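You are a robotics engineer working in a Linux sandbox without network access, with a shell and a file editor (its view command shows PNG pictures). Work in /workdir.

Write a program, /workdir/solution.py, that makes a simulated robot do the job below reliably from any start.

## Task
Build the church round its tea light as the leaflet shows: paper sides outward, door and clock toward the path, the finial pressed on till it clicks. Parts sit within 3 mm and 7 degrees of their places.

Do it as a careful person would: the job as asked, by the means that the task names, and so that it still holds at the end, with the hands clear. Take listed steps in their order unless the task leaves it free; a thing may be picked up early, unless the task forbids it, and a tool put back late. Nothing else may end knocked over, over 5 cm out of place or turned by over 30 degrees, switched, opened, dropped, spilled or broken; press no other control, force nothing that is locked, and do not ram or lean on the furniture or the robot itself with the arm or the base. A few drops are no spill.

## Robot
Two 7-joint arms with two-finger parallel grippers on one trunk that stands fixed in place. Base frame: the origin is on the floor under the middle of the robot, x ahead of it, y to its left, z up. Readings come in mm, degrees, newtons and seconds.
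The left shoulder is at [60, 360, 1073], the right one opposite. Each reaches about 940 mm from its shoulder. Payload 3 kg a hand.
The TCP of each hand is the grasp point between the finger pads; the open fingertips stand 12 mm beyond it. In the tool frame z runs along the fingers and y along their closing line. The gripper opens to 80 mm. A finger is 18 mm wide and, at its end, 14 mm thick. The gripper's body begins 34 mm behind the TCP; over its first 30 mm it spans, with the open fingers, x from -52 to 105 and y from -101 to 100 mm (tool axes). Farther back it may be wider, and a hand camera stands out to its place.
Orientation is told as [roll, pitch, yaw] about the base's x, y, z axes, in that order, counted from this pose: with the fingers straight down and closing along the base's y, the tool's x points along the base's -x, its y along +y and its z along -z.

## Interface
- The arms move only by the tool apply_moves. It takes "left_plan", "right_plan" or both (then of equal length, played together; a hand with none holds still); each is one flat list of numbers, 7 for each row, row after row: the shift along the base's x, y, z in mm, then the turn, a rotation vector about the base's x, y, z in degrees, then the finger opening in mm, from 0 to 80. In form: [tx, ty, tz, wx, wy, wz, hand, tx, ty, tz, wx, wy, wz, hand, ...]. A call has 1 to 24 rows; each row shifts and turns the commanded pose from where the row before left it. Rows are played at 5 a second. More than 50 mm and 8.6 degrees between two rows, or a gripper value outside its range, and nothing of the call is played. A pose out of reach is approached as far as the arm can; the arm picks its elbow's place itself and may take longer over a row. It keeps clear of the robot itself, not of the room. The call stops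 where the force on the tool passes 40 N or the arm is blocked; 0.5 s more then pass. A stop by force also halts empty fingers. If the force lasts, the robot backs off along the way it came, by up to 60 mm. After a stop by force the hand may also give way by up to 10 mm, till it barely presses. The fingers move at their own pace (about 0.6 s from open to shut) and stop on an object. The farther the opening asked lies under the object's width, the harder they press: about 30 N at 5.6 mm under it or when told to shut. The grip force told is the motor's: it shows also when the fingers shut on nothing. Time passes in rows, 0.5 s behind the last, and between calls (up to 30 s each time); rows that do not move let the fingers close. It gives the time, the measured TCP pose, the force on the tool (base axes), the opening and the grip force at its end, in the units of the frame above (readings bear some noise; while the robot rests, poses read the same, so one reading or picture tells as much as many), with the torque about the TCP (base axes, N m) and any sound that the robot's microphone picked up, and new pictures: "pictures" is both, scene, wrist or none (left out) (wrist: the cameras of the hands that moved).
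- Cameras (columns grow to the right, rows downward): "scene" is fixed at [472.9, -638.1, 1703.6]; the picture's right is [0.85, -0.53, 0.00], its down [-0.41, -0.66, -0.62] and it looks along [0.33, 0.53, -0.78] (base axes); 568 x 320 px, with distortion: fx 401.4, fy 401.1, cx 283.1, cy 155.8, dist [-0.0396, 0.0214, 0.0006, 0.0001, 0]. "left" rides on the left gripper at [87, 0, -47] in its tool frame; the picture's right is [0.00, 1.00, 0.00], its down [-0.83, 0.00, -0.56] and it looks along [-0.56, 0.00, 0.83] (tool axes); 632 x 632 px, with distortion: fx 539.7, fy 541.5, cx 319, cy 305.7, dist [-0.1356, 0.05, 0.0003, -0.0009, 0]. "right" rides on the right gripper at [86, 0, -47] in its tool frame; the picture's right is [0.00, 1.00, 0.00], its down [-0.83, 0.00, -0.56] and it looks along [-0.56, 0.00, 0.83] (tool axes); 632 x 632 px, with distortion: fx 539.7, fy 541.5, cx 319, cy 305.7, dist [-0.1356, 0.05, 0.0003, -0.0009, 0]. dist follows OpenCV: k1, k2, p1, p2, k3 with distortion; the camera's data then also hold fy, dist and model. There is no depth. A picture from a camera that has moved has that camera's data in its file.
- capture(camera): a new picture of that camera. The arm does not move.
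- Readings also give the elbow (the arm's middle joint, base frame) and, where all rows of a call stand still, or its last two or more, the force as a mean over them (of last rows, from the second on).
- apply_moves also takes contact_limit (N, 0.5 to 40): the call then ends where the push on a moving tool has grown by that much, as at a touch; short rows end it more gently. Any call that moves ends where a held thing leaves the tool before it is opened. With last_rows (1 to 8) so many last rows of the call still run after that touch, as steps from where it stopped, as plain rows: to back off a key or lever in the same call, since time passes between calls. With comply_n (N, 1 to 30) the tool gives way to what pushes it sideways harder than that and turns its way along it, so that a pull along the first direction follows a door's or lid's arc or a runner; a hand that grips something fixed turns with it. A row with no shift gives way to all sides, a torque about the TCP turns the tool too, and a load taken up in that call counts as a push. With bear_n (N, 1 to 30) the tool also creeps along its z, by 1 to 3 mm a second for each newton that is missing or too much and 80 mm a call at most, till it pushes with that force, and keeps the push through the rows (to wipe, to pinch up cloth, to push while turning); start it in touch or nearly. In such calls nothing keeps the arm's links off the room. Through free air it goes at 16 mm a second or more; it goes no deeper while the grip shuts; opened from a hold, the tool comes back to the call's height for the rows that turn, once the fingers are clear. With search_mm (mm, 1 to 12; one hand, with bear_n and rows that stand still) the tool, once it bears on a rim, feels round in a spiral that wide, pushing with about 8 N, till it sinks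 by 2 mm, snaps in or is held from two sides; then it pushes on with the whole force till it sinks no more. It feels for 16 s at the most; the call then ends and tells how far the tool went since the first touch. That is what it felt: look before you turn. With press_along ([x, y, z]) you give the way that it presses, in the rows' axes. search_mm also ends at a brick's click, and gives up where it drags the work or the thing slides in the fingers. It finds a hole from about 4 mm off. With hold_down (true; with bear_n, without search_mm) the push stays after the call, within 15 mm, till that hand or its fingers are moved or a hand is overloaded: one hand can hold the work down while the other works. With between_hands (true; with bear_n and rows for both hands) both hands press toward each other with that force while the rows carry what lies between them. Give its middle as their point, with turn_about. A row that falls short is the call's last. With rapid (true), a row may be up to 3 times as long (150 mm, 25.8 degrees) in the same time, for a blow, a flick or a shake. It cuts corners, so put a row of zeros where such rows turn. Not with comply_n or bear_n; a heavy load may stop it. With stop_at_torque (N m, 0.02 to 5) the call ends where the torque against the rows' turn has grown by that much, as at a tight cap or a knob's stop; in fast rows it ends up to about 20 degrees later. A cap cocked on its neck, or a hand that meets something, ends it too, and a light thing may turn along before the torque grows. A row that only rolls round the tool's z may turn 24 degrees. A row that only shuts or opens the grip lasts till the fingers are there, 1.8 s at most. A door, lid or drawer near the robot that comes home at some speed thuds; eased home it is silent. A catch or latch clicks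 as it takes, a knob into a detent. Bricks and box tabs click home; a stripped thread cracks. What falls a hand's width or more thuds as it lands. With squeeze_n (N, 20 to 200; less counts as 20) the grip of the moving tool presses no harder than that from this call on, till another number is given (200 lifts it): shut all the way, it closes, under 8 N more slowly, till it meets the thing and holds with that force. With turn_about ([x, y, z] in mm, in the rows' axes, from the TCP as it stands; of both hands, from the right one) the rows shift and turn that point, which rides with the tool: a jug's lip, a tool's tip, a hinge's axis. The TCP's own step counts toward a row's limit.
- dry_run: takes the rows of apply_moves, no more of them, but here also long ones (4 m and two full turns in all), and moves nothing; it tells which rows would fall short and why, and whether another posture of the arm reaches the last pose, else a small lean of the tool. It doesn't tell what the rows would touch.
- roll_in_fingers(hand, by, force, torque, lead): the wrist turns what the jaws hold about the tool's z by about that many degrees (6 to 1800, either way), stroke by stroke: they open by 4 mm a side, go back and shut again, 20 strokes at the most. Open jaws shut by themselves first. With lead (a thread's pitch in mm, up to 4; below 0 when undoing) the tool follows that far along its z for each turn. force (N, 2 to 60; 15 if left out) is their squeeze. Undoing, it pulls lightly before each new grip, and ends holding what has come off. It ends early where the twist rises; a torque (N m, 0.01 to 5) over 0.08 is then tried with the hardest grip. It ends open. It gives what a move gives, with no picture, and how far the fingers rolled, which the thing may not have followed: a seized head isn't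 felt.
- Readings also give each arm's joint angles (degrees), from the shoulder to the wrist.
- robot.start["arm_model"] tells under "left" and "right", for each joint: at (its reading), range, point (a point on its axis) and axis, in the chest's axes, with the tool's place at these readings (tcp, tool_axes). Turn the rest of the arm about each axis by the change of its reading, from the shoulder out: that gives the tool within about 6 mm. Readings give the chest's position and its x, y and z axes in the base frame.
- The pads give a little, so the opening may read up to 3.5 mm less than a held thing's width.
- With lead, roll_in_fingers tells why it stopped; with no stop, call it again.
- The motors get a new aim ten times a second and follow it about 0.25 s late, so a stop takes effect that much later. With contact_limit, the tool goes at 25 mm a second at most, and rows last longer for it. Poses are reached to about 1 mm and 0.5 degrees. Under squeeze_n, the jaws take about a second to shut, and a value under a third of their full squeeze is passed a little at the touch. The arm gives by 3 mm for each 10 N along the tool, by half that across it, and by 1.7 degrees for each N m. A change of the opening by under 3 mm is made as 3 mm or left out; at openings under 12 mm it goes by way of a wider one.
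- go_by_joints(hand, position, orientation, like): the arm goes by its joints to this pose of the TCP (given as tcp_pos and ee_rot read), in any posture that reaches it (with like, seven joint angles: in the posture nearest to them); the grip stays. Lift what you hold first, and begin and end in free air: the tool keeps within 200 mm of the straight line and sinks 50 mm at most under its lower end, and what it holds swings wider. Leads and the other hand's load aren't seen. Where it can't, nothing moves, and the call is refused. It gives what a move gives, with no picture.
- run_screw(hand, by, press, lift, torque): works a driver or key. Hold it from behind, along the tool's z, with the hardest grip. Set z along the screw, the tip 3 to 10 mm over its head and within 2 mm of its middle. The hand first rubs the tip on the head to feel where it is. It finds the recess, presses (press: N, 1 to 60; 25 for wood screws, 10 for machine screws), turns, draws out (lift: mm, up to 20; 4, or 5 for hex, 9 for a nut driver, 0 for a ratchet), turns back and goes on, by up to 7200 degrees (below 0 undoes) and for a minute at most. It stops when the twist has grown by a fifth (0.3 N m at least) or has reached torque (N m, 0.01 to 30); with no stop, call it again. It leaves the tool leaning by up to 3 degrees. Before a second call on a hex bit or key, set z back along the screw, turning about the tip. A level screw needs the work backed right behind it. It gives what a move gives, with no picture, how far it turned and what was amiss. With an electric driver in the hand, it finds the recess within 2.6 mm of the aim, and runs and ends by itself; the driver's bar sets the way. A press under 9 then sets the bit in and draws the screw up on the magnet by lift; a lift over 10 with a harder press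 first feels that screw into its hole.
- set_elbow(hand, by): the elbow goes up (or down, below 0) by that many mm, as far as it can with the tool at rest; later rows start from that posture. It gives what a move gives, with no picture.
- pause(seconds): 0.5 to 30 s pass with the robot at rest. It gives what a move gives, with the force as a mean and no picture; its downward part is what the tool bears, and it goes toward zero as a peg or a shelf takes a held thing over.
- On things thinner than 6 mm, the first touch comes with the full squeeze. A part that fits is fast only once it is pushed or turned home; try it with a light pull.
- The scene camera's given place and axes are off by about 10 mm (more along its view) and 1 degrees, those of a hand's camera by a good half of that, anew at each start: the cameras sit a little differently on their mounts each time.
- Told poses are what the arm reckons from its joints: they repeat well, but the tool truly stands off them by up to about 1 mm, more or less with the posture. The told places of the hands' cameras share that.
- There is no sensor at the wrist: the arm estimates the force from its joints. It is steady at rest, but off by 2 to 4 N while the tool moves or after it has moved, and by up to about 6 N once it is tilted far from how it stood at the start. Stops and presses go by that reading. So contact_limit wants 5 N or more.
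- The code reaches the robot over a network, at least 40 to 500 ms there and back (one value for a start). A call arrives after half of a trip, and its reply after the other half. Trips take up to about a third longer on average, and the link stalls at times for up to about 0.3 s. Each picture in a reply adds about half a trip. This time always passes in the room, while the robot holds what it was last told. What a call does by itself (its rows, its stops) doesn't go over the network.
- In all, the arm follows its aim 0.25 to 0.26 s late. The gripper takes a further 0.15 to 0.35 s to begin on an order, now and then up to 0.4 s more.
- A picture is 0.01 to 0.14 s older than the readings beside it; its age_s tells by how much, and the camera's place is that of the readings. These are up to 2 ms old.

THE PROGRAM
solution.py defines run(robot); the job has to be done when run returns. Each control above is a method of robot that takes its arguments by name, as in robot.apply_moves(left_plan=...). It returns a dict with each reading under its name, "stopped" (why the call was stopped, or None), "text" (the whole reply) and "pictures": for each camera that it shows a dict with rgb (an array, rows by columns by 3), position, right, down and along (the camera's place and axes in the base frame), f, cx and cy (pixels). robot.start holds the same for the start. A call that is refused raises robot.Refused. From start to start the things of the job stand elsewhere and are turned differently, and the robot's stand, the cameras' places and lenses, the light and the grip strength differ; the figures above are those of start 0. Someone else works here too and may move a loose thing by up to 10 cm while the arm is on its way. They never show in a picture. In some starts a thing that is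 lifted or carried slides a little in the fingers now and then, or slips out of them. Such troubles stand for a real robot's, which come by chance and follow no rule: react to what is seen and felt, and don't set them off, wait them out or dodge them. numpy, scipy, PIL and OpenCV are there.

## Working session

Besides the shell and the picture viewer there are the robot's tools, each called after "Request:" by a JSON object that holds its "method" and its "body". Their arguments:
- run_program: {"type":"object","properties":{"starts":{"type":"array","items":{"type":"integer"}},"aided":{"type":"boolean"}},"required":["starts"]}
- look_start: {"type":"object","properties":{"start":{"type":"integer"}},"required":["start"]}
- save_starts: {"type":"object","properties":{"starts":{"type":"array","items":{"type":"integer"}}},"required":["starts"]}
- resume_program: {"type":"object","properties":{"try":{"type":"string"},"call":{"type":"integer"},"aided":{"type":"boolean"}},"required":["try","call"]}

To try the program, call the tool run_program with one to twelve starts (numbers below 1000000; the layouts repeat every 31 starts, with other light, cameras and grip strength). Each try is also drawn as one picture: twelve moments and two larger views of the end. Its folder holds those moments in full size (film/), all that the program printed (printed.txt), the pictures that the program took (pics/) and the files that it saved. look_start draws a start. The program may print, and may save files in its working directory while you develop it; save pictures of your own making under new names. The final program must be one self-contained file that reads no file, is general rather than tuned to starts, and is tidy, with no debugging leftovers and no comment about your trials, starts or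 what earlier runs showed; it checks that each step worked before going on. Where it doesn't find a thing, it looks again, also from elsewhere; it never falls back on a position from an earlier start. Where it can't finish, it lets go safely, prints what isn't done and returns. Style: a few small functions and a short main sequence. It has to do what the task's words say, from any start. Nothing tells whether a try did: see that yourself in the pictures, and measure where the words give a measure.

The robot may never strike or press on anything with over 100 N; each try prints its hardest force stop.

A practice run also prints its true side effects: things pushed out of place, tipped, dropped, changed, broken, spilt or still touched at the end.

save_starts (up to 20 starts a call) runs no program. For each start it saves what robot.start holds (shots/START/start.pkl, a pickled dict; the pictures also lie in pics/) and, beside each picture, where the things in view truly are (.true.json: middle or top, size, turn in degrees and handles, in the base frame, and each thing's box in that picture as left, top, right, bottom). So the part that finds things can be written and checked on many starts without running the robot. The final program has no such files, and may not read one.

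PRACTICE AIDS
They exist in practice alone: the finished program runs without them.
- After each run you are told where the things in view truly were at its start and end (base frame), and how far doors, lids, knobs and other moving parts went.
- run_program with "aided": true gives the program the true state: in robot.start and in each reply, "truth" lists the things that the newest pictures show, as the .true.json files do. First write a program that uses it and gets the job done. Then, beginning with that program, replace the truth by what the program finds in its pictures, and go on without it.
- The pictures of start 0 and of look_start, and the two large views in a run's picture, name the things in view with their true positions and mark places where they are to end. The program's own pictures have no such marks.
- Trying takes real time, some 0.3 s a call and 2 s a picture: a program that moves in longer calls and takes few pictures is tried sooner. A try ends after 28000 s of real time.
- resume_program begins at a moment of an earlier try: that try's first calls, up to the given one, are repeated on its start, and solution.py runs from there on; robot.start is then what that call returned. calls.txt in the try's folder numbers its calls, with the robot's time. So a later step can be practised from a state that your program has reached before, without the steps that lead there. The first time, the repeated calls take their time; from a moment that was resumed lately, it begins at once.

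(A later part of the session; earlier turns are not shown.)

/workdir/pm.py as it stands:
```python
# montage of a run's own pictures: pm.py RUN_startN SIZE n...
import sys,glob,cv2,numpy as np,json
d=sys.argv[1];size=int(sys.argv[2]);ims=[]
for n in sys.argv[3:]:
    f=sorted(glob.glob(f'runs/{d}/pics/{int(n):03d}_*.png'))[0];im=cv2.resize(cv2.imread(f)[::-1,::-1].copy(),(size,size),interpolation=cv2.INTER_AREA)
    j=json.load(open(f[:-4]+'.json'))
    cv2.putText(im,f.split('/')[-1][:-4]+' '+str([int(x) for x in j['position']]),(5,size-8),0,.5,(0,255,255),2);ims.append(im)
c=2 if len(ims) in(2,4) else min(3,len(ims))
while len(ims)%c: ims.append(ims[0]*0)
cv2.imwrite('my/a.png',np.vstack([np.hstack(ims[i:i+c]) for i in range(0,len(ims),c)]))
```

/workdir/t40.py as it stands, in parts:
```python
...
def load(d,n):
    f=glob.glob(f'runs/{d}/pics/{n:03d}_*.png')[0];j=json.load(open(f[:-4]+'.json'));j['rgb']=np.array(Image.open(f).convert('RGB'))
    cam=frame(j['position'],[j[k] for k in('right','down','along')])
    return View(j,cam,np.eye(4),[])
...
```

View /workdir/my/chk298.png

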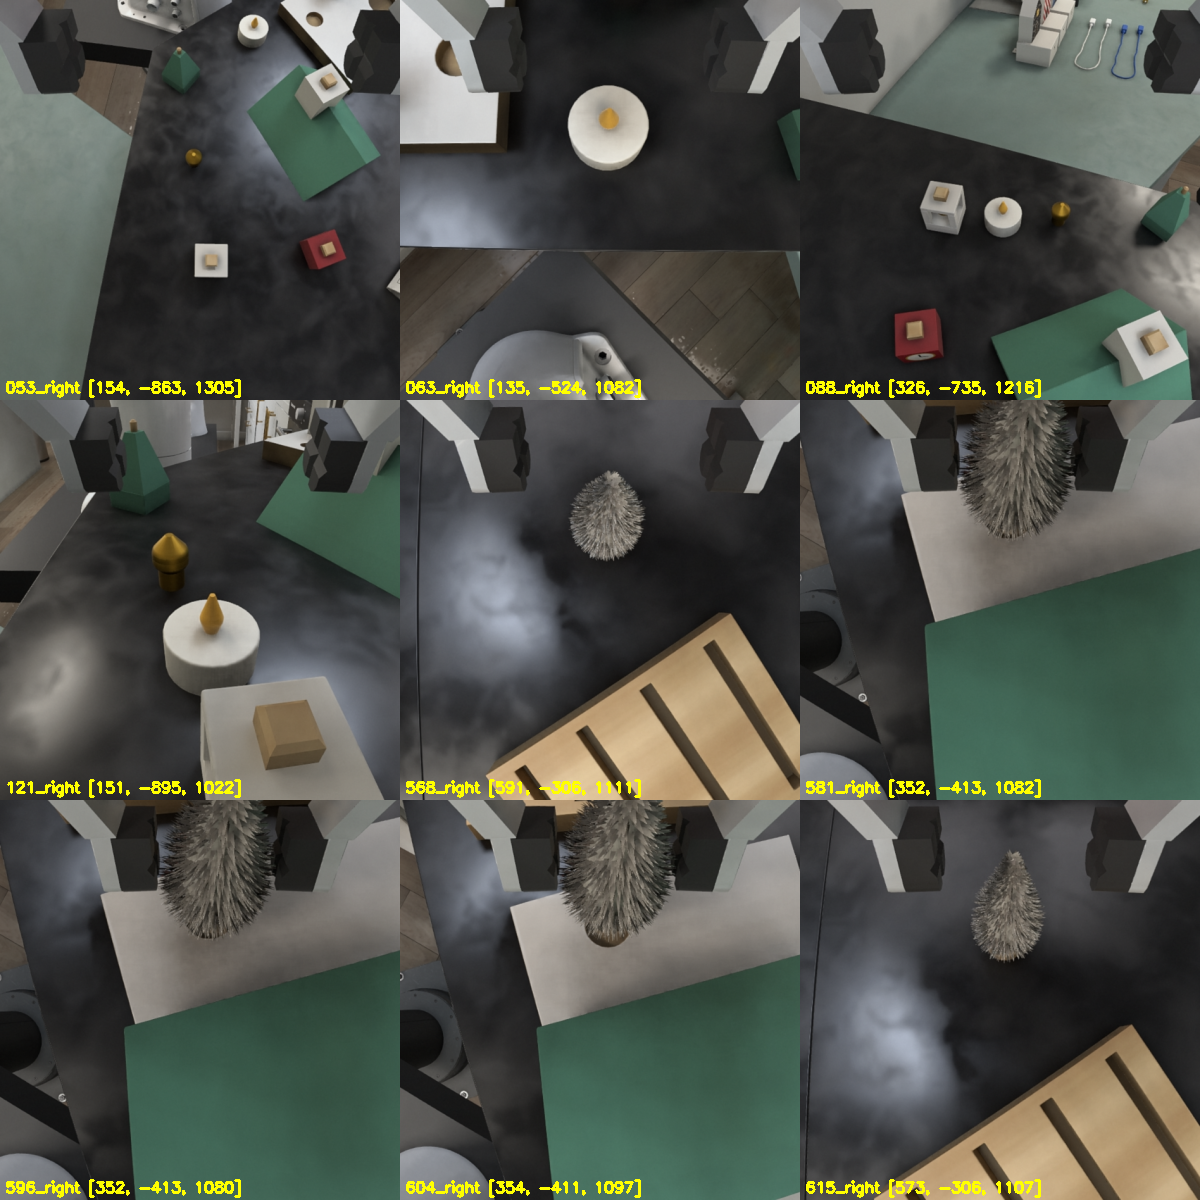

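```bash
cd /workdir && ls runs/052_start298 runs/052_start298/film; sed -n '25,66p' runs/052_start298/calls.txt | cut -c1-200 | tr '\n' ';'; echo; cat runs/052_start298/pics/063_right.json | head -40; python3 pm.py 052_start275 400 76 85 100 117 131 151 159 174 190 && cp my/a.png my/chk275.png; python3 pm.py 052_start279 400 430 438 450 453 465 479 490 515 522 && cp my/a.png my/chk279.png
```

```text
runs/052_start298:
calls.txt
film
film.png
pics
printed.txt
solution.py

runs/052_start298/film:
00_0s.png
01_42s.png
02_68s.png
03_124s.png
04_173s.png
05_257s.png
06_322s.png
07_442s.png
08_604s.png
09_784s.png
10_872s.png
11_988s.png
25 64.3 s go_by_joints;26 65.4 s apply_moves;27 67.5 s go_by_joints;28 69.1 s go_by_joints;29 70.1 s apply_moves;30 78.9 s apply_moves;31 81.9 s go_by_joints;32 82.9 s apply_moves;33 97.2 s apply_moves;34 99.7 s go_by_joints;35 101.8 s go_by_joints;36 103.8 s go_by_joints;37 105.8 s go_by_joints;38 107.8 s go_by_joints;39 108.6 s go_by_joints;40 109.6 s apply_moves;41 112.5 s apply_moves;42 115.1 s go_by_joints;43 117.2 s go_by_joints;44 119.3 s go_by_joints;45 120.2 s go_by_joints;46 123.7 s apply_moves;47 124.7 s apply_moves;48 126.5 s apply_moves;49 128.8 s apply_moves;50 129.8 s apply_moves;51 131.5 s apply_moves;52 133.5 s apply_moves;53 135.3 s apply_moves;54 136.7 s go_by_joints;55 138.6 s go_by_joints;56 140.4 s go_by_joints;57 141.4 s go_by_joints;58 144.5 s apply_moves;59 145.9 s apply_moves;60 147.1 s apply_moves;61 148.6 s apply_moves;62 149.8 s apply_moves;63 151.3 s go_by_joints;64 153.2 s go_by_joints;65 155.1 s go_by_joints;66 157.1 s go_by_joints;
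{"position": [135.2, -524.3, 1082.9], "right": [0.6976, 0.7165, -0.0009], "down": [0.7147, -0.6956, 0.073], "along": [0.0517, -0.0515, -0.9973], "f": 539.7, "cx": 319.0, "cy": 305.7, "fy": 541.5, "dist": [-0.1356, 0.05, 0.0003, -0.0009, 0], "model": "radial", "age_s": 0.03}
```

View /workdir/my/chk275.png

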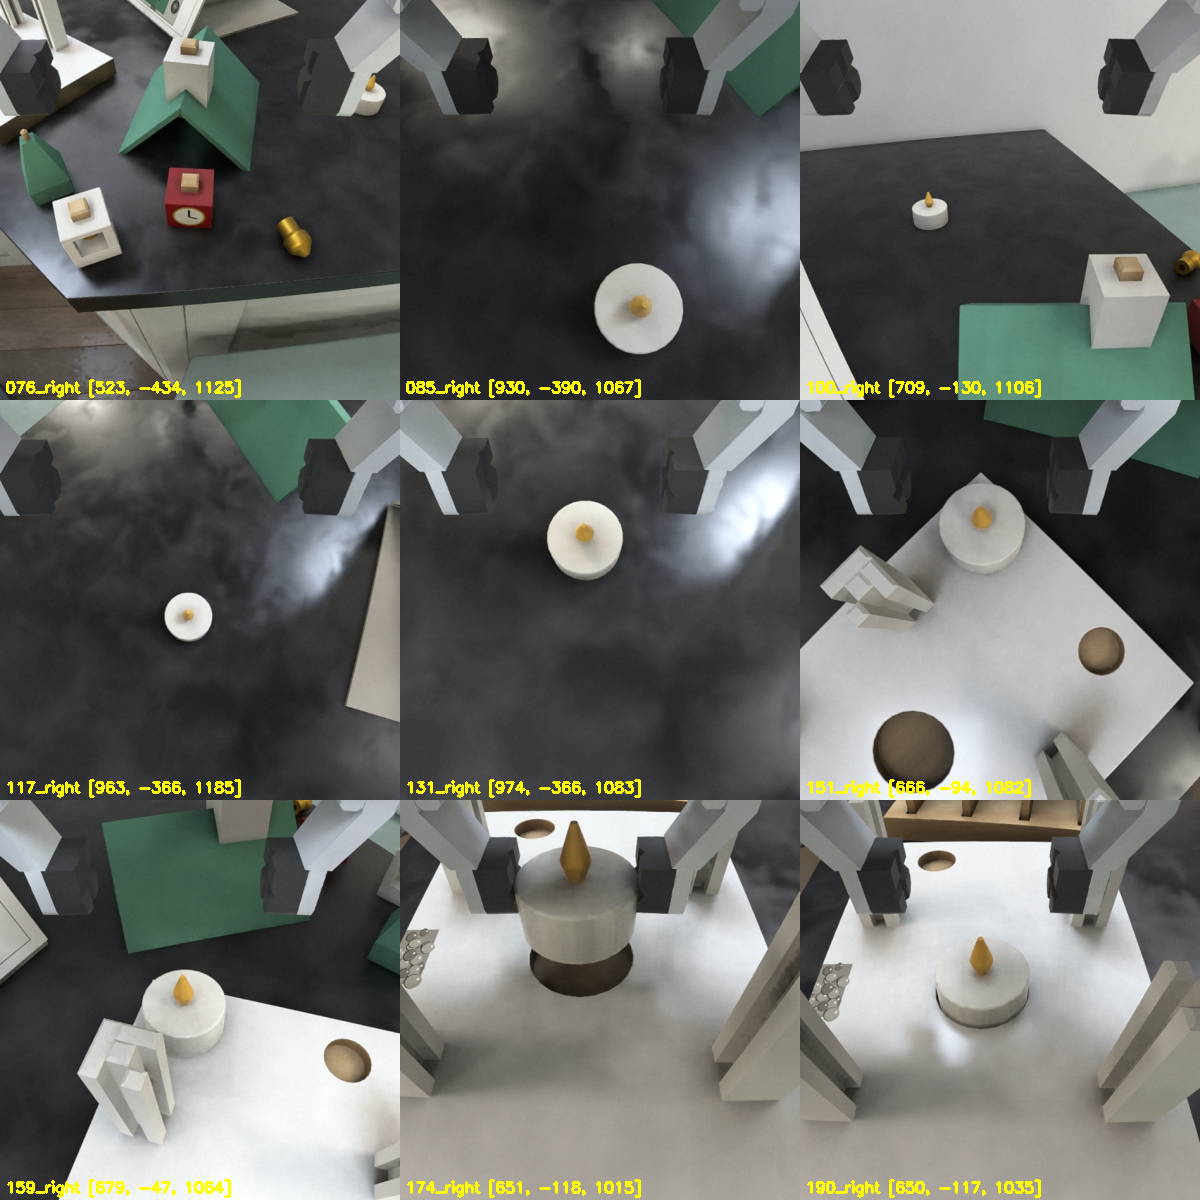

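View /workdir/my/chk279.png

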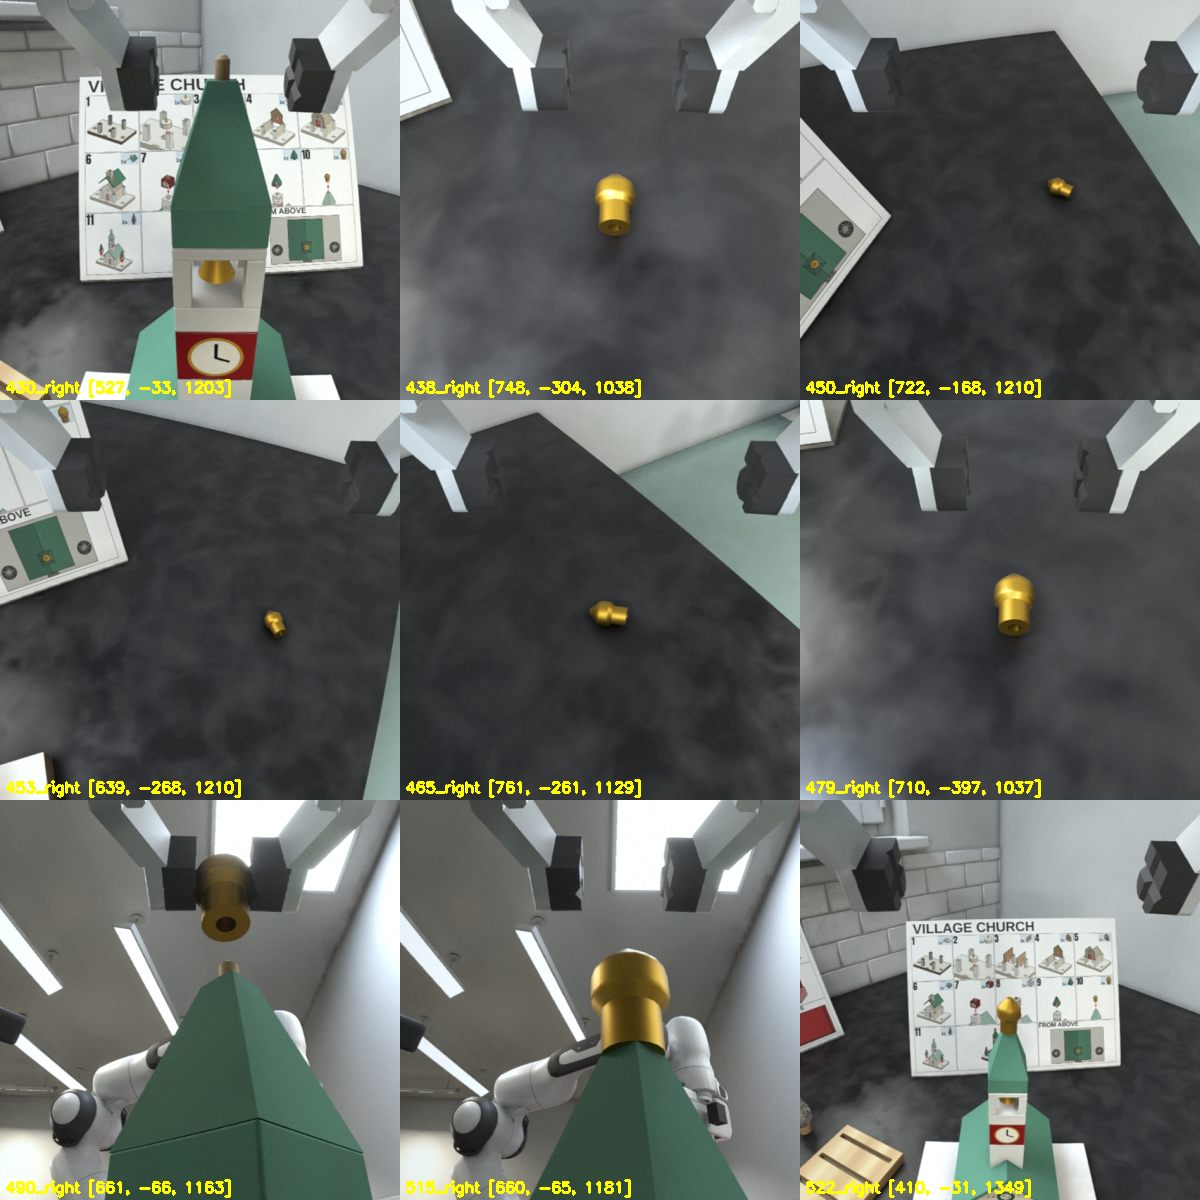

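```bash
cd /workdir && grep -n "^def \|^class \|    def " solution.py | sed -n '1,220p' | awk -F'def |class ' '{printf "%s%s; ", $1, $2}' | cut -c1-9000
```

```text
24:pose(at=(0, 0, 0), roll=0, pitch=0, yaw=0):; 31:frame(at, axes):; 38:inv(T):; 42:carry(T, points):; 46:spread(poses, points):; 50:raised(T, height):; 54:backed(tool, distance):; 59:twist(step):; 66:untwist(T):; 70:gap(A, B):; 76:lean(T):; 80:unit(v):; 84:first(row):; 91:Solid:; 94:    __init__(self, points, paint=None):; 107:    distance(self, points):; 110:    hides(self, eye, points):; 124:skin(solid, step):; 135:skins(solids, step):; 139:Shape:; 143:    __init__(self, solids, outlines=(), marks=(), step=2.0, veils=()):; 159:    dots(self):; 167:    bearing(self, placed):; 172:    hides(self, eye, points):; 175:    showing(self, eye):; 183:unhidden(eye, points, placed):; 192:square(x, y, z, at=(0, 0)):; 196:circle(radius, z, at=(0, 0), count=24):; 201:box(x, y, z, paint=None):; 205:turned(profile, paint=None):; 209:slab(outline, y, paint=None):; 213:oblong(half, low, high):; 217:dial(radius, z):; 232:chamfered(x, y, z, cut, paint):; 238:peg(z, y=0):; 242:base_shape():; 252:roof_shape():; 258:block_shape(height, paint, marks=()):; 262:wall_shape(outline, marks):; 287:hand_shape(opening, whole=True):; 291:        level(half, near, far, z):; 302:tip_shape(opening):; 322:disc(radius):; 326:View:; 329:    __init__(self, picture, tool, mount, blinds):; 339:    camera(self):; 342:    lens(self, points):; 350:    project(self, points):; 353:    inside(self, pixels, border=3):; 356:    rays(self, pixels):; 361:    ground(self, pixels, z):; 366:    free(self, points, others=()):; 370:    edges(self, shape, T, others=()):; 378:    cover(self, placed):; 388:    vacant(self, others):; 393:    colours(self):; 400:    tint(self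, paint):; 414:    grain(self, blur):; 424:    steps(self, pixels, normals, reach):; 440:pixel_slopes(view, points, axes):; 446:match_edges(view, shape, T, axes, reach, others):; 459:fit(views, shape, T, pivot, slack, others=(), reaches=(6, 4, 3, 2, 2)):; 477:grid(spans, step):; 484:search(views, shape, guesses, pivot, twists, blur=2.0, others=(), keep=3, paint=False):; 487:    sample(view, image, points, weights, T):; 512:best_fit(views, shape, starts, pivot, slack, others=(), reaches=(6, 4, 3, 2, 2)):; 516:level_pivot(shape, T):; 530:patch(shape, rest):; 537:spots(views, shape, rest, centre, radius, others, count):; 564:best_views(views, point, others, count=3):; 566:    merit(view):; 572:likeness(views, shape, T, others):; 592:facing(eye, shape, T):; 598:painted(views, shape, T, others):; 609:apart(shape, T, others):; 614:judge(views, shape, T, others, slack=LEVEL):; 621:locate(views, shape, guesses, others, spans, slack=LEVEL):; 630:find(views, shape, rests, turns, centre, radius, others, count, enough=0.72, rise=0):; 652:scan(views, shape, poses):; 654:    pixels(view, points):; 672:landings(views, shape, turn, cells, room):; 686:clearance(points, others):; 691:settle(views, shape, T, room, others):; 707:rummage(views, shape, turns, centre, radius, room, others):; 718:strokes(view):; 725:clues(view, others):; 735:clues_at(view, image, points):; 742:support(view, image, starts, ends):; 749:new_edges(views, images, centre, radius, others):; 769:hinged(outline, start, end):; 771:    along(point, way):; 781:wall_guesses(views, shape, centre, radius, others):; 802:rummage_wall(views, shape, centre, radius, room, others):; 816:Trouble(Exception):; 819:    __init__(self, why, weight=1):; 824:Lost(Trouble):; 827:    __init__(self, why, *things, weight=1):; 833:Chain:; 836: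    __init__(self, model, chest):; 845:    forward(self, joints):; 857:    follow(self, targets, joints, rounds=16):; 880:    strain(self, joints):; 885:    outline(self, joints):; 895:    solve(self, targets, barred=None):; 908:Arm:; 913:    __init__(self, robot, name):; 923:    read(self, reply):; 939:    trace(self, poses, **options):; 955:    move(self, T, pace, **options):; 961:    go(self, T, pace=15.0, **options):; 965:    descend(self, T):; 969:    swing(self, joints):; 987:    set_grip(self, opening):; 991:    look(self):; 1000:Room:; 1004:    __init__(self, table, placed, snags=()):; 1019:    heights(self, points, margin):; 1026:    hits(self, points, margin):; 1030:    crowding(self, tools, opening):; 1040:    blocks(self, arm, joints, margin):; 1050:rate(arm, room, tools, opening, rise):; 1067:grasp_options(arm, room, choice, poses, spare, rise):; 1076:clearing(arm, room, joints):; 1085:route(arm, room, goal):; 1087:    line(a, b):; 1090:    leaves(a, b, margin):; 1094:    lifts(joints, margin):; 1120:grips(width, height, tilts, yaws=(0,), out=0.0, y=0.0, cost=0.0):; 1126:corner_grips(width, outline, inset, yaws=(0,)):; 1135:edge_grips(places, tilts, depths):; 1151:Thing:; 1157:    __init__(self, name, shape, turns=1, grips=(), seat=None, depth=8, anchor="base", tips=()):; 1168:    middle(self):; 1172:    laid(self, turn):; 1176:    falls(self):; 1181:    grips_at(self, T):; 1186:    spare(self):; 1191:kit():; 1219:Bench:; 1222:    __init__(self, robot):; 1228:    named(self, name):; 1231:    other(self, arm):; 1234:    standing(self, *but):; 1237:    around(self, *but):; 1241:    riders(self, thing):; 1244:    whole(self, thing):; 1250:    room(self, *but):; 1253:    airspace(self):; 1257:    shift(self, thing, T):; 1270:posture_of(arm, tool):; 1274:swing_over(arm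, room, posture, opening=None):; 1288:park(bench, arm):; 1297:travel(bench, arm, posture, opening=None):; 1304:look_along(bench, bearing):; 1313:sights(point, distance, tilts=(0, -25, 25), yaws=range(0, 360, 20)):; 1319:look_at(bench, point, distance, worth):; 1334:look_from(bench, side, point, distance):; 1338:slant(point):; 1348:find_base(bench):; 1360:find_leaflets(bench, views):; 1371:base_in(view, T):; 1378:tips_in(view, opening):; 1386:adjust_mount(bench, arm, views, bases, tips):; 1388:    unpack(x):; 1391:    misses(x):; 1405:calibrate(bench, arm):; 1425:identify(bench, thing, poses, views):; 1442:empty_slots(bench, thing):; 1448:across_slots(views, shape, T, others):; 1454:seek(bench, thing, views, centre, radius, least):; 1480:round_base(bench):; 1485:hunt(bench, thing):; 1500:look_round(bench, point, distance, bearings):; 1505:take_stock(bench, views, *but):; 1517:retrieve(bench, part):; 1519:    best_pose(radius):; 1546:survey(bench):; 1570:measure(bench, thing, views, span, rise=0):; 1585:refit(bench, thing, views, span, least):; 1597:settled(bench, thing, views):; 1625:depth_of(thing, seated):; 1629:picks(bench, room, thing, start, choice=None):; 1639:best_carry(room, thing, ways, end, seated):; 1652:stands(bench, room, thing, tip):; 1668:stand_tips(thing):; 1675:awkwardness(bench, thing, points):; 1683:direct_carry(bench, thing, seat):; 1689:staged_carry(bench, thing, seat):; 1704:easing_carry(bench, thing, _):; 1717:plan_carry(bench, thing):; 1732:plan_put(bench, arm, due, seat_first):; 1751:squared(tool, T, hold):; 1756:fit_hold(arm, view, span):; 1768:watch_hold(arm, view):; 1784:measure_hold(bench, arm):; 1808:edge_pick(bench, thing):; 1816:meetings(giver, grip):; 1824:plan_hand_over(bench, giver):; 1841:hand_over(bench, giver):; 1863:free_slides(bench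, thing, points):; 1874:plan_push(bench, thing, level):; 1895:push_aside(bench, thing):; 1919:pick(bench, thing, plan):; 1941:push_down(arm, level):; 1952:lower(arm, tool, depth):; 1969:insert(bench, arm, plan):; 1989:press(arm, floor, clicks):; 2000:let_go(arm):; 2006:put(bench, arm, plan):; 2026:press_home(bench, finial):; 2046:back_off(bench):; 2056:regain(bench, thing):; 2068:advance(bench, part, mishaps):; 2094:undone(bench):; 2098:build(bench):; 2116:review(bench):; 2123:set_down(bench, arm):; 2134:clear_hands(bench):; 2144:run(robot):; 
```

```bash
cd /workdir && sed -n '1880,2153p' solution.py
```

```text
    low = fingers[..., 2] + rise[:, None] < points[:, 2].max() + 2
    for shift in free_slides(bench, thing, points):
        way, tools = unit(shift), PUSHERS.copy()
        back = np.where(low, fingers @ way, -99).max(1) - ((points - thing.middle) @ way).min() + 3
        tips = thing.middle * [1, 1, 0] - np.outer(back, way) + np.outer(rise, UP)
        tools[:, :3, 3] = tips - np.outer(8 * PUSHERS[:, :3, 2] @ np.cross(UP, way), np.cross(UP, way))
        for arm in sorted((arm for arm in bench.arms if arm.calibrated), key=lambda arm: arm.parked):
            cost, postures = rate(arm, room, tools, 0, PICK_RISE)
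            for share in (0.33, 0.67, 1):
                cost[cost < np.inf] += rate(arm, clear, pose(share * shift) @ tools[cost < np.inf], 0, 0)[0]
            if cost.min() < np.inf:
                return arm, postures[cost.argmin()], tools[cost.argmin()], shift
    return None


def push_aside(bench, thing):
    """Slide a part to a freer place with the shut fingers. It then has to be looked for."""
    heights = carry(thing.T, thing.shape.corners)[:, 2]
    low, high = heights.min() + 3, heights.max() - 8
    levels = [low] + [level for level in (bench.table + 23, high) if low + 4 < level <= high]
    plan = next(filter(None, (plan_push(bench, thing, level) for level in levels)), None)
    if not plan:
        raise Lost("it is out of reach", thing, weight=4)
    arm, posture, tool, shift = plan
    travel(bench, arm, posture, 0)
    thing.lost = True
    arm.descend(tool)
    thing.last = pose(shift) @ thing.T
    arm.go(pose(shift) @ tool, 4, contact_limit=8)
    arm.go(pose(-4 * unit(shift)) @ arm.aim)
    arm.go(backed(arm.aim, PICK_RISE))
    raise Lost("it is out of reach", thing, weight=2)


# ---------------------------------------------------------------- picking and putting

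NEAR_MISSES = (0, 2, -2, 4, -4)


def pick(bench, thing, plan):
    """Measure a part from above, take it and lift it."""
    arm, turn, hold, low = plan.arm, inv(thing.T) @ plan.start, inv(plan.grip.pose), carry(thing.T, 25 * UP)
    views = look_from(bench, slant(low), low, 210) if thing.shape is TREE else []
    travel(bench, arm, plan.posture, plan.grip.width + 2 * thing.spare)
    views.append(arm.look())
    refit(bench, bench.holder if thing.on is bench.holder else thing, views, 10, 0.36 if thing.shape is TREE else 0.7)
    take_stock(bench, views, thing)
    if any(part.lost for part in bench.parts):
        raise Trouble("a part has been moved")
    tool = thing.T @ turn @ plan.grip.pose
    if not all(arm.move(backed(tool, height), 5, contact_limit=8) for height in (45, 6, 0)):
        bench.snags.append(tool)
        raise Lost("the fingers met something", thing, thing.on or thing)
    arm.set_grip(0)
    if not -4 < arm.opening - plan.grip.width < 2:
        raise Lost("the fingers did not close on it", thing, thing.on or thing)
    arm.load, arm.hold = thing, squared(arm.tool, thing.T @ turn, hold)
    thing.T, thing.on = None, None
    arm.go(raised(tool, PICK_RISE), 10)


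def push_down(arm, level):
    """Go down gently till the tool is at a level or gets no farther; gives how far short it came to rest."""
    short = np.inf
    for _ in range(4):
        arm.move(raised(arm.aim, level - 2.5 - arm.aim[2, 3]), 3, contact_limit=7)
        before, short = short, arm.tool[2, 3] - level
        if short < 2 or before - short < 0.7:
            break
    return short


def lower(arm, tool, depth):
    """Line the load up over the mouth of its place, feel through that, and go on till it is depth deep;
    gives how far short it came to rest."""
    for height in (9, 6, 4, 3, 3, 3, 3):
        arm.descend(raised(tool, depth + height))
        if height < 5 and np.linalg.norm(((arm.tool - tool) @ arm.hold)[:2, 3]) < 0.45:
            break
    free = arm.push
    for _ in range(16):
        arm.move(raised(arm.aim, -1), 2)
        if arm.tool[2, 3] < tool[2, 3] + depth - 4:
            return push_down(arm, tool[2, 3])
        if arm.push > free + 6.5:
            break
    return max(arm.tool[2, 3] - tool[2, 3], depth - 4)


def insert(bench, arm, plan):
    """Measure the load's place and lower the load into it, feeling round it on a miss; gives the part's pose."""
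    thing, depth = arm.load, depth_of(arm.load, plan.seated)
    anchor = bench.named(thing.anchor) if plan.seated else bench.holder
    place = inv(anchor.T) @ plan.end
    for miss in NEAR_MISSES[:5 if thing.shape is TREE else 3]:
        view = arm.look()
        watch_hold(arm, view)
        refit(bench, anchor, [view], 4, 0.55)
        end = anchor.T @ place
        tool = pose(miss * np.cross(arm.tool[:3, 1], UP)) @ end @ inv(arm.hold)
        short = lower(arm, tool, depth)
        if short < min(5 + depth / 10, depth - 4.5):
            return end
        if short > depth + 2.5:
            break
        arm.go(raised(arm.aim, tool[2, 3] + depth + 15 - arm.aim[2, 3]), 5)
    raise Trouble("it does not go in")


def press(arm, floor, clicks):
    """Push down by small steps till the push is hard, the tool has sunk to the floor, or, which gives True,
    more than so many clicks have been heard."""
    for _ in range(24):
        if arm.clicks > clicks or arm.push > 28 or arm.tool[2, 3] < floor:
            break
        arm.move(raised(arm.aim, -1), 1)
    arm.move(raised(arm.aim, max(0, arm.push) / 5), 2)
    return arm.clicks > clicks


def let_go(arm):
    arm.load = None
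    arm.set_grip(arm.opening + 9)
    arm.go(raised(arm.aim, 45), 10)


def put(bench, arm, plan):
    """Bring the load to its seat or to a stand, let it go, and see that it stands there."""
    thing, end = arm.load, plan.end
    travel(bench, arm, plan.posture)
    clicks = arm.clicks
    if plan.seated or thing.flat:
        end = insert(bench, arm, plan)
    else:
        push_down(arm, (end @ inv(arm.hold))[2, 3] - 2)
    if thing.shape is FINIAL and plan.seated:
        bench.clicked = press(arm, (end @ inv(arm.hold))[2, 3] - 2, clicks)
    bench.shift(thing, end)
    thing.on = bench.base if plan.seated else bench.holder if thing.flat else None
    let_go(arm)
    view = arm.look()
    thing.lost = thing.unsure or abs(lean(end) - TIPPING) < 5
    if plan.seated:
        thing.done = settled(bench, thing, [view])


def press_home(bench, finial):
    """Press the finial on with the shut fingers, their tips or their sides, till it clicks."""
    ways = [pose((0, 6, 42)) @ DOWN] + [pose((0, 6, 40), pitch=tilt) @ DOWN for tilt in (-90, 90)]
    tools, options = (finial.T @ finial.turns[:, None] @ np.array(ways)).reshape(-1, 4, 4), []
    for arm in (arm for arm in bench.arms if arm.calibrated):
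        cost, postures = rate(arm, bench.room(finial), tools, 0, 25)
        options.append((cost.min() + arm.parked, arm, tools[cost.argmin()], postures[cost.argmin()]))
    cost, arm, tool, posture = min(options, key=first)
    if cost == np.inf:
        raise Trouble("its top is out of reach")
    travel(bench, arm, posture, 0)
    clicks = arm.clicks
    arm.move(raised(tool, 1), 2, contact_limit=8)
    bench.clicked = press(arm, tool[2, 3] - 3, clicks)
    arm.go(raised(arm.aim, 25), 10)


# ---------------------------------------------------------------- the job


def back_off(bench):
    """After a mishap, bring the hands up, the empty ones open."""
    for arm in bench.arms:
        if not arm.parked:
            if not arm.load:
                arm.set_grip(max(arm.grip, arm.opening + 10))
            if arm.tool[2, 3] < bench.table + 340:
                arm.move(raised(arm.aim, 30), 10)


def regain(bench, thing):
    """Find a lost thing: a part on its seat, if it was last seen there, else wherever it is."""
    if thing.seat is None:
        return hunt(bench, thing)
    seat = bench.base.T @ thing.seat
    if np.linalg.norm((carry(seat, thing.shape.middle) - thing.middle)[:2]) < 15:
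        bench.shift(thing, seat)
        thing.on, thing.done = bench.base, settled(bench, thing, [])
    if thing.lost:
        retrieve(bench, thing)


def advance(bench, part, mishaps):
    """Take the next step toward having a part in its seat; mishaps counts those with it so far."""
    arm = next((arm for arm in bench.arms if arm.load), None)
    lost = [thing for thing in bench.things if thing.lost]
    if lost:
        regain(bench, lost[0])
    elif arm:
        due = bool(measure_hold(bench, arm)) and arm.load is part and not part.unsure
        if arm.load.flat and arm.opening > 30:
            hand_over(bench, arm)
        else:
            put(bench, arm, plan_put(bench, arm, due, mishaps % 2 == 1))
    elif part.done:
        press_home(bench, part)
    elif plans := plan_carry(bench, part):
        pick_plan, put_plan = plans
        if not put_plan.seated:
            take_stock(bench, look_from(bench, UP, put_plan.end[:3, 3], 400))
        pick(bench, part, pick_plan)
        put(bench, pick_plan.arm, put_plan)
    elif plan := edge_pick(bench, part):
        pick(bench, part, plan)
    else:
        push_aside(bench, part)


def undone(bench):
    return [part for part in bench.parts if not part.done or (part.shape is FINIAL and not bench.clicked)]


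def build(bench):
    """Seat the parts in their order, trying again after a mishap."""
    steps, mishaps = collections.Counter(), collections.Counter()
    while undone(bench):
        part = undone(bench)[0]
        steps[part] += 1
        try:
            advance(bench, part, mishaps[part])
        except Trouble as trouble:
            mishaps[part] += trouble.weight
            if mishaps[part] > 9:
                raise Trouble(f"{part.name}: {trouble}") from trouble
            with contextlib.suppress(Lost):
                back_off(bench)
        if steps[part] > 24:
            raise Trouble(f"{part.name}: it does not stay in its place")


def review(bench):
    """Look once more at the finial, which tops all the tower, and at the first tree, and mend what is amiss."""
    for part in bench.named("finial"), bench.named("first tree"):
        part.lost, part.done = True, False
    build(bench)


def set_down(bench, arm):
    """Lay the load down on a free place where the kit lay."""
    room = bench.room()
    tools = np.array([pose(np.r_[place[:2], bench.table + 20]) @ DOWN for place in bench.places])
    cost, postures = rate(arm, room, tools, 80, 130)
    if cost.min() < np.inf:
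        travel(bench, arm, postures[cost.argmin()])
        arm.move(tools[cost.argmin()], 3, contact_limit=7)
        let_go(arm)


def clear_hands(bench):
    for arm in sorted(bench.arms, key=lambda arm: arm.parked):
        with contextlib.suppress(Trouble):
            if arm.load:
                set_down(bench, arm)
    for arm in bench.arms:
        with contextlib.suppress(Trouble):
            park(bench, arm)


def run(robot):
    bench = Bench(robot)
    try:
        survey(bench)
        build(bench)
        review(bench)
    except (Trouble, ValueError, robot.Refused) as trouble:
        print(f"Not done: {', '.join(part.name for part in undone(bench))} ({trouble}).")
    clear_hands(bench)
```

```bash
cd /workdir && wc -l runs/052_start298/calls.txt; head -3 runs/052_start298/calls.txt; ls runs/052_start298/pics/*.png | head -24 | xargs -n1 basename | tr '\n' ' '; echo; sed -n '936,999p' solution.py; sed -n '1652,1750p' solution.py
```

```text
632 runs/052_start298/calls.txt
1 1.2 s apply_moves
2 2.4 s apply_moves
3 5.2 s go_by_joints
000_left.png 000_right.png 000_scene.png 008_right.png 011_right.png 014_right.png 017_right.png 020_right.png 028_right.png 033_right.png 035_right.png 039_right.png 043_right.png 053_right.png 063_right.png 088_right.png 094_right.png 100_right.png 107_right.png 115_right.png 121_right.png 134_right.png 150_right.png 159_right.png 
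            thing.last = self.tool @ self.hold
            raise Lost("it slipped out of the fingers", thing)

    def trace(self, poses, **options):
        """Pass through poses, one a row; False if the move was stopped."""
        for done in range(0, len(poses), 24):
            plan = []
            for T in poses[done:done + 24]:
                plan += [*(T - self.aim)[:3, 3].tolist(), *untwist(T @ inv(self.aim))[3:].tolist(), self.grip]
                self.aim = T.copy()
            try:
                self.read(self.robot.apply_moves(**{f"{self.name}_plan": plan}, **options))
            except self.robot.Refused as refusal:
                self.aim = self.tool.copy()
                raise Trouble(f"a move was refused: {refusal}") from refusal
            if self.reply["stopped"]:
                return False
        return True

    def move(self, T, pace, **options):
        """Go straight to a pose at pace mm a row; False if the move was stopped."""
        way, (length, angle) = untwist(inv(self.aim) @ T), gap(self.aim, T)
        count = 1 + int(max(length / pace, angle / min(7, pace / 2)))
        return self.trace([self.aim @ twist(way * (i + 1) / count) for i in range(count)], **options)

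    def go(self, T, pace=15.0, **options):
        if max(gap(self.aim, T)) > 0.1 and not self.move(T, pace, **options):
            raise Trouble(f"the {self.name} hand met something")

    def descend(self, T):
        """Go to a pose through air that should be free, ready to stop at a touch."""
        self.go(T, 5, contact_limit=12)

    def swing(self, joints):
        """Go by the joints into a posture or, if the robot refuses that, by rows along the same way."""
        far = abs(joints - self.joints).max()
        if far < 1:
            return
        tool = self.chain.forward(joints[None])[0][0]
        angles = Rotation.from_matrix((tool @ DOWN)[:3, :3]).as_euler("xyz", degrees=True)
        try:
            reply = self.robot.go_by_joints(hand=self.name, position=tool[:3, 3].tolist(),
                                            orientation=angles.tolist(), like=joints.tolist())
            self.aim = tool
            self.read(reply)
        except self.robot.Refused:
            self.trace(self.chain.forward(np.linspace(self.joints, joints, int(far / 1.5) + 3)[1:])[0])
        if self.reply["stopped"]:
            self.bumps = np.vstack([self.bumps, self.joints])
            raise Trouble(f"the {self.name} arm met something")

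        self.grip = float(np.clip(opening, 0, 80))
        self.trace([self.aim])

    def look(self):
        self.trace([self.aim] * 2, pictures="wrist")
        picture = self.reply["pictures"].get(self.name) or self.robot.capture(camera=self.name)["pictures"][self.name]
        return View(picture, self.tool, self.mount, [(hand_shape(round(self.opening), False), self.tool)])


# ---------------------------------------------------------------- planning


def stands(bench, room, thing, tip):
    """Free places where a part can be put, leaning by the angle tip: for a wall in the holder, else where
    the kit lay or on the base."""
    if thing.flat:
        rest = thing.laid(pose(pitch=tip)) @ pose((0, 0, 16 * (tip != 0 and thing.shape is not WALL)))
        return [slot @ rest for slot in empty_slots(bench, thing)]
    places = [(a + b) / 2 for a in bench.places for b in bench.places if np.linalg.norm(a - b) < 200]
    places = list({tuple(np.rint(place[:2] / 35)): np.r_[place[:2], bench.table] for place in places}.values())
    places += [carry(bench.base.T, (x, y, 20)) for x in (-98, 98) for y in (20, 50) if tip == 0]
    back = unit(np.cross(thing.last[:3, 2], UP)) * (lean(thing.last) - tip)
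    rest = thing.laid(twist(np.r_[0, 0, 0, back]) @ thing.last)
    yaws = range(0, 360 if tip else 360 // len(thing.turns), 45)
    poses = np.array([pose(place, yaw=yaw) @ rest for place in places for yaw in yaws])
    return list(poses[~room.hits(spread(raised(poses, 11), skins(thing.shape.solids, 8)), 14)])


def stand_tips(thing):
    """The angles at which a part may be put down. One that lay can be laid again or, if squat, left to tip upright."""
    if lean(thing.last) < 40:
        return (0,)
    return (0, *thing.tips[:1 + thing.flat]) + (TIPPING,) * (thing.shape in (TEA_LIGHT, CLOCK, BELFRY))


def awkwardness(bench, thing, points):
    """How hard it is to grip at points: for the things that tower near them, and for being far from the arms."""
    tops = np.vstack([carry(T, skins(shape.solids, 8)) for shape, T in bench.standing(thing)])
    steep = [max((tops[:, 2] - bench.table) / (np.hypot(*(tops - point)[:, :2].T) + 20)) for point in points]
    far = np.min([np.linalg.norm(points - arm.chain.points[0], axis=1) for arm in bench.arms if arm.calibrated], 0)
    return steep + (far - 740).clip(0) / 60


def direct_carry(bench, thing, seat):
    """The carry straight to a part's seat."""
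    room = bench.room(thing)
    return best_carry(room, thing, picks(bench, room, thing, thing.T), seat, True)


def staged_carry(bench, thing, seat):
    """The carry to a stand from which another grip can take the part on to its seat."""
    room, best, followed = bench.room(thing), NO_CARRY, 0
    ways = picks(bench, room, thing, thing.T)
    options = [stand for tip in stand_tips(thing) for stand in stands(bench, room, thing, tip)]
    for tried, stand in enumerate(sorted(options, key=lambda T: gap(T, thing.T)[0] + gap(T, seat)[0])):
        cost, pick_plan, put_plan = best_carry(room, thing, ways, stand, False)
        if cost < best[0]:
            cost += best_carry(room, thing, picks(bench, room, thing, stand), seat, True)[0]
            best, followed = min(best, (cost, pick_plan, put_plan), key=first), followed + 1
        if best[0] < 2 + tried / 2 or followed > 40:
            break
    return best


def easing_carry(bench, thing, _):
    """The carry to a stand where a part leans less or has more room, though the way on is not yet known."""
    room = bench.room(thing)
    ways = picks(bench, room, thing, thing.T)
    options = [thing.T] + [stand for tip in stand_tips(thing) for stand in stands(bench, room, thing, tip)]
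    middles, heads = spread(np.array(options), thing.shape.middle + np.outer((0, 70), UP)).transpose(1, 0, 2)
    badness = (awkwardness(bench, thing, middles) + awkwardness(bench, thing, heads)) / 2
    badness += np.array([lean(T) for T in options]) / 20
    better = [options[i] for i in badness.argsort() if badness[i] < badness[0] - 0.4]
    carries = (best_carry(room, thing, ways, stand, False) for stand in better)
    return next((plan for plan in carries if plan[0] < np.inf), NO_CARRY)


def plan_carry(bench, thing):
    """The next pick and put for a part, if any. It changes places with its like, if that one is easier to bring."""
    twins = [part for part in bench.parts if part.shape is thing.shape and not part.done]
    for cramped in (False, True):
        thing.cramped = cramped
        for planner in [direct_carry] * (not thing.unsure) + [staged_carry] + [easing_carry] * cramped:
            cost, pick_plan, put_plan, twin = min(
                ((*planner(bench, twin, bench.base.T @ thing.seat), twin) for twin in twins), key=first)
            if cost < np.inf:
                thing.T, twin.T, thing.on, twin.on = twin.T, thing.T, twin.on, thing.on
                thing.last, twin.last = twin.last, thing.last
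                return pick_plan, put_plan
    return None


def plan_put(bench, arm, due, seat_first):
    """A put for the load as it is held now: on a stand or, if it is due there, into its seat."""
    thing, room, seat = arm.load, bench.room(), [None] * due
    for tip in (*seat, *stand_tips(thing)) if seat_first else (*stand_tips(thing), *seat):
        ends = [bench.base.T @ thing.seat] if tip is None else stands(bench, room, thing, tip)
        ends = (np.reshape(ends, (-1, 1, 4, 4)) @ thing.turns).reshape(-1, 4, 4)
        ends = ends[abs((ends @ inv(arm.hold))[:, 2, 1]) < 0.45]
        cost, postures = rate(arm, room, ends @ inv(arm.hold), arm.opening + 7, depth_of(thing, tip is None) + 15)
        cost += np.linalg.norm(ends[:, :3, 3] - thing.middle, axis=1) / 100
        if cost.min(initial=np.inf) < np.inf:
            return Put(ends[cost.argmin()], postures[cost.argmin()], tip is None)
    raise Trouble("there is no place to put it")


# ---------------------------------------------------------------- holding

SHOW = pose((450, 0, 1290)) @ DOWN
```

```bash
cd /workdir && python3 - <<'E'
import cv2,numpy as np,glob
rows=[]
for s,idx in((298,(3,4,5)),):
    fs=sorted(glob.glob(f'runs/052_start{s}/film/*.png'))
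    ims=[cv2.imread(fs[i]) for i in idx]
    print([i.shape for i in ims])
    rows.append(np.hstack([cv2.resize(i,(640,int(640*i.shape[0]/i.shape[1]))) for i in ims]))
cv2.imwrite('my/film298.png',np.vstack(rows))
E
```

```text
[(400, 640, 3), (400, 640, 3), (400, 640, 3)]
```

View /workdir/my/film298.png

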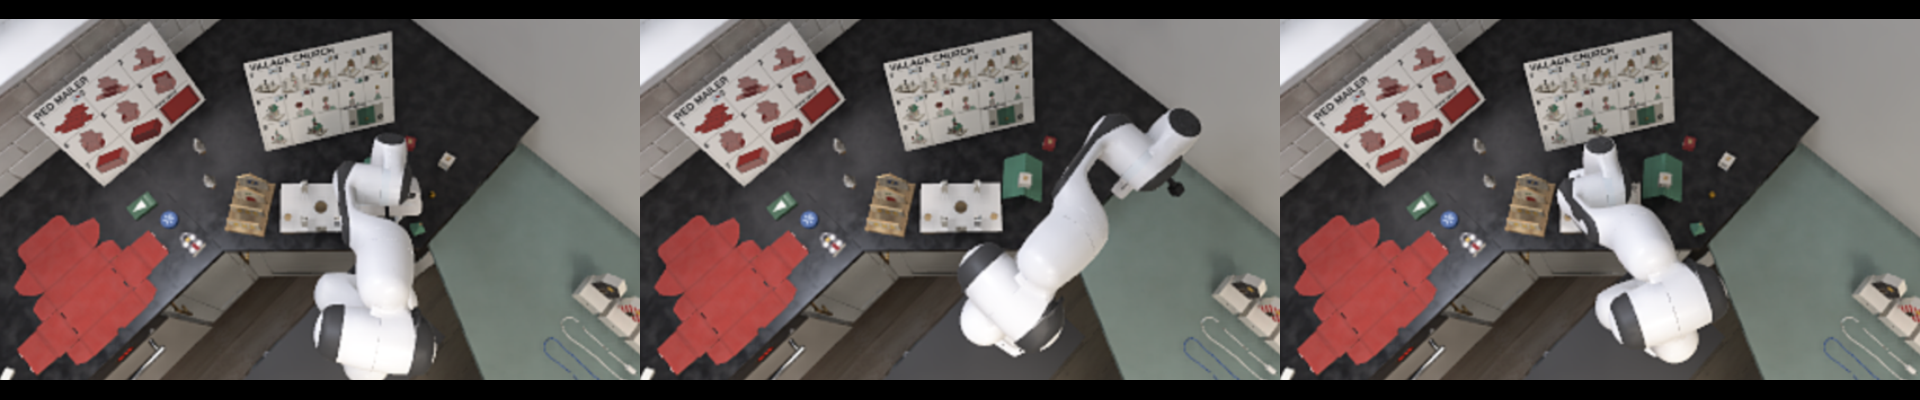

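```bash
cd /workdir && python3 - <<'E'
import cv2,numpy as np,glob,json,os
starts=[298,272,273,274,275,276,277,278,279,280]
rows=[]
for s in starts:
    fs=sorted(glob.glob(f'runs/052_start{s}/pics/*.json'),key=lambda f:int(os.path.basename(f).split('_')[0]))
    P=[(int(os.path.basename(f).split('_')[0]),np.array(json.load(open(f))['position']),f) for f in fs]
    post=[b for a,b in zip(P,P[1:]) if np.linalg.norm((a[1]-b[1])[:2])<12 and b[0]-a[0]>=12]
    print(s,[p[0] for p in post])
    ims=[]
    for n,p,f in post[:5]:
        im=cv2.resize(cv2.imread(f[:-5]+'.png')[::-1,::-1].copy(),(300,300),interpolation=cv2.INTER_AREA)
        cv2.putText(im,f'{s}:{n}',(4,292),0,.55,(0,255,255),2);ims.append(im)
    rows.append(np.hstack(ims))
cv2.imwrite('my/hid1.png',np.vstack(rows[:5]));cv2.imwrite('my/hid2.png',np.vstack(rows[5:]))
E
```

```text
298 [150, 197, 234, 271, 305, 344, 377, 413, 449, 492, 541, 596, 657]
272 [117, 163, 205, 246, 279, 320, 364, 397, 432, 478, 524, 578]
273 [106, 160, 202, 243, 275, 313, 353, 387, 426, 470, 522, 570]
274 [105, 151, 194, 237, 270, 309, 349, 382, 423, 466, 513, 567]
275 [190, 234, 271, 311, 342, 378, 415, 447, 482, 529, 574, 620]
276 [119, 175, 214, 251, 288, 327, 367, 402, 437, 480, 525, 580]
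277 [102, 154, 196, 236, 270, 315, 355, 392, 427, 473, 524, 569, 584]
278 [108, 155, 194, 238, 272, 310, 348, 381, 420, 462, 514, 563]
279 [111, 159, 201, 244, 282, 320, 360, 395, 430, 515, 566, 615]
280 [111, 159, 201, 244, 280, 319, 359, 393, 432, 477, 519, 573]
```

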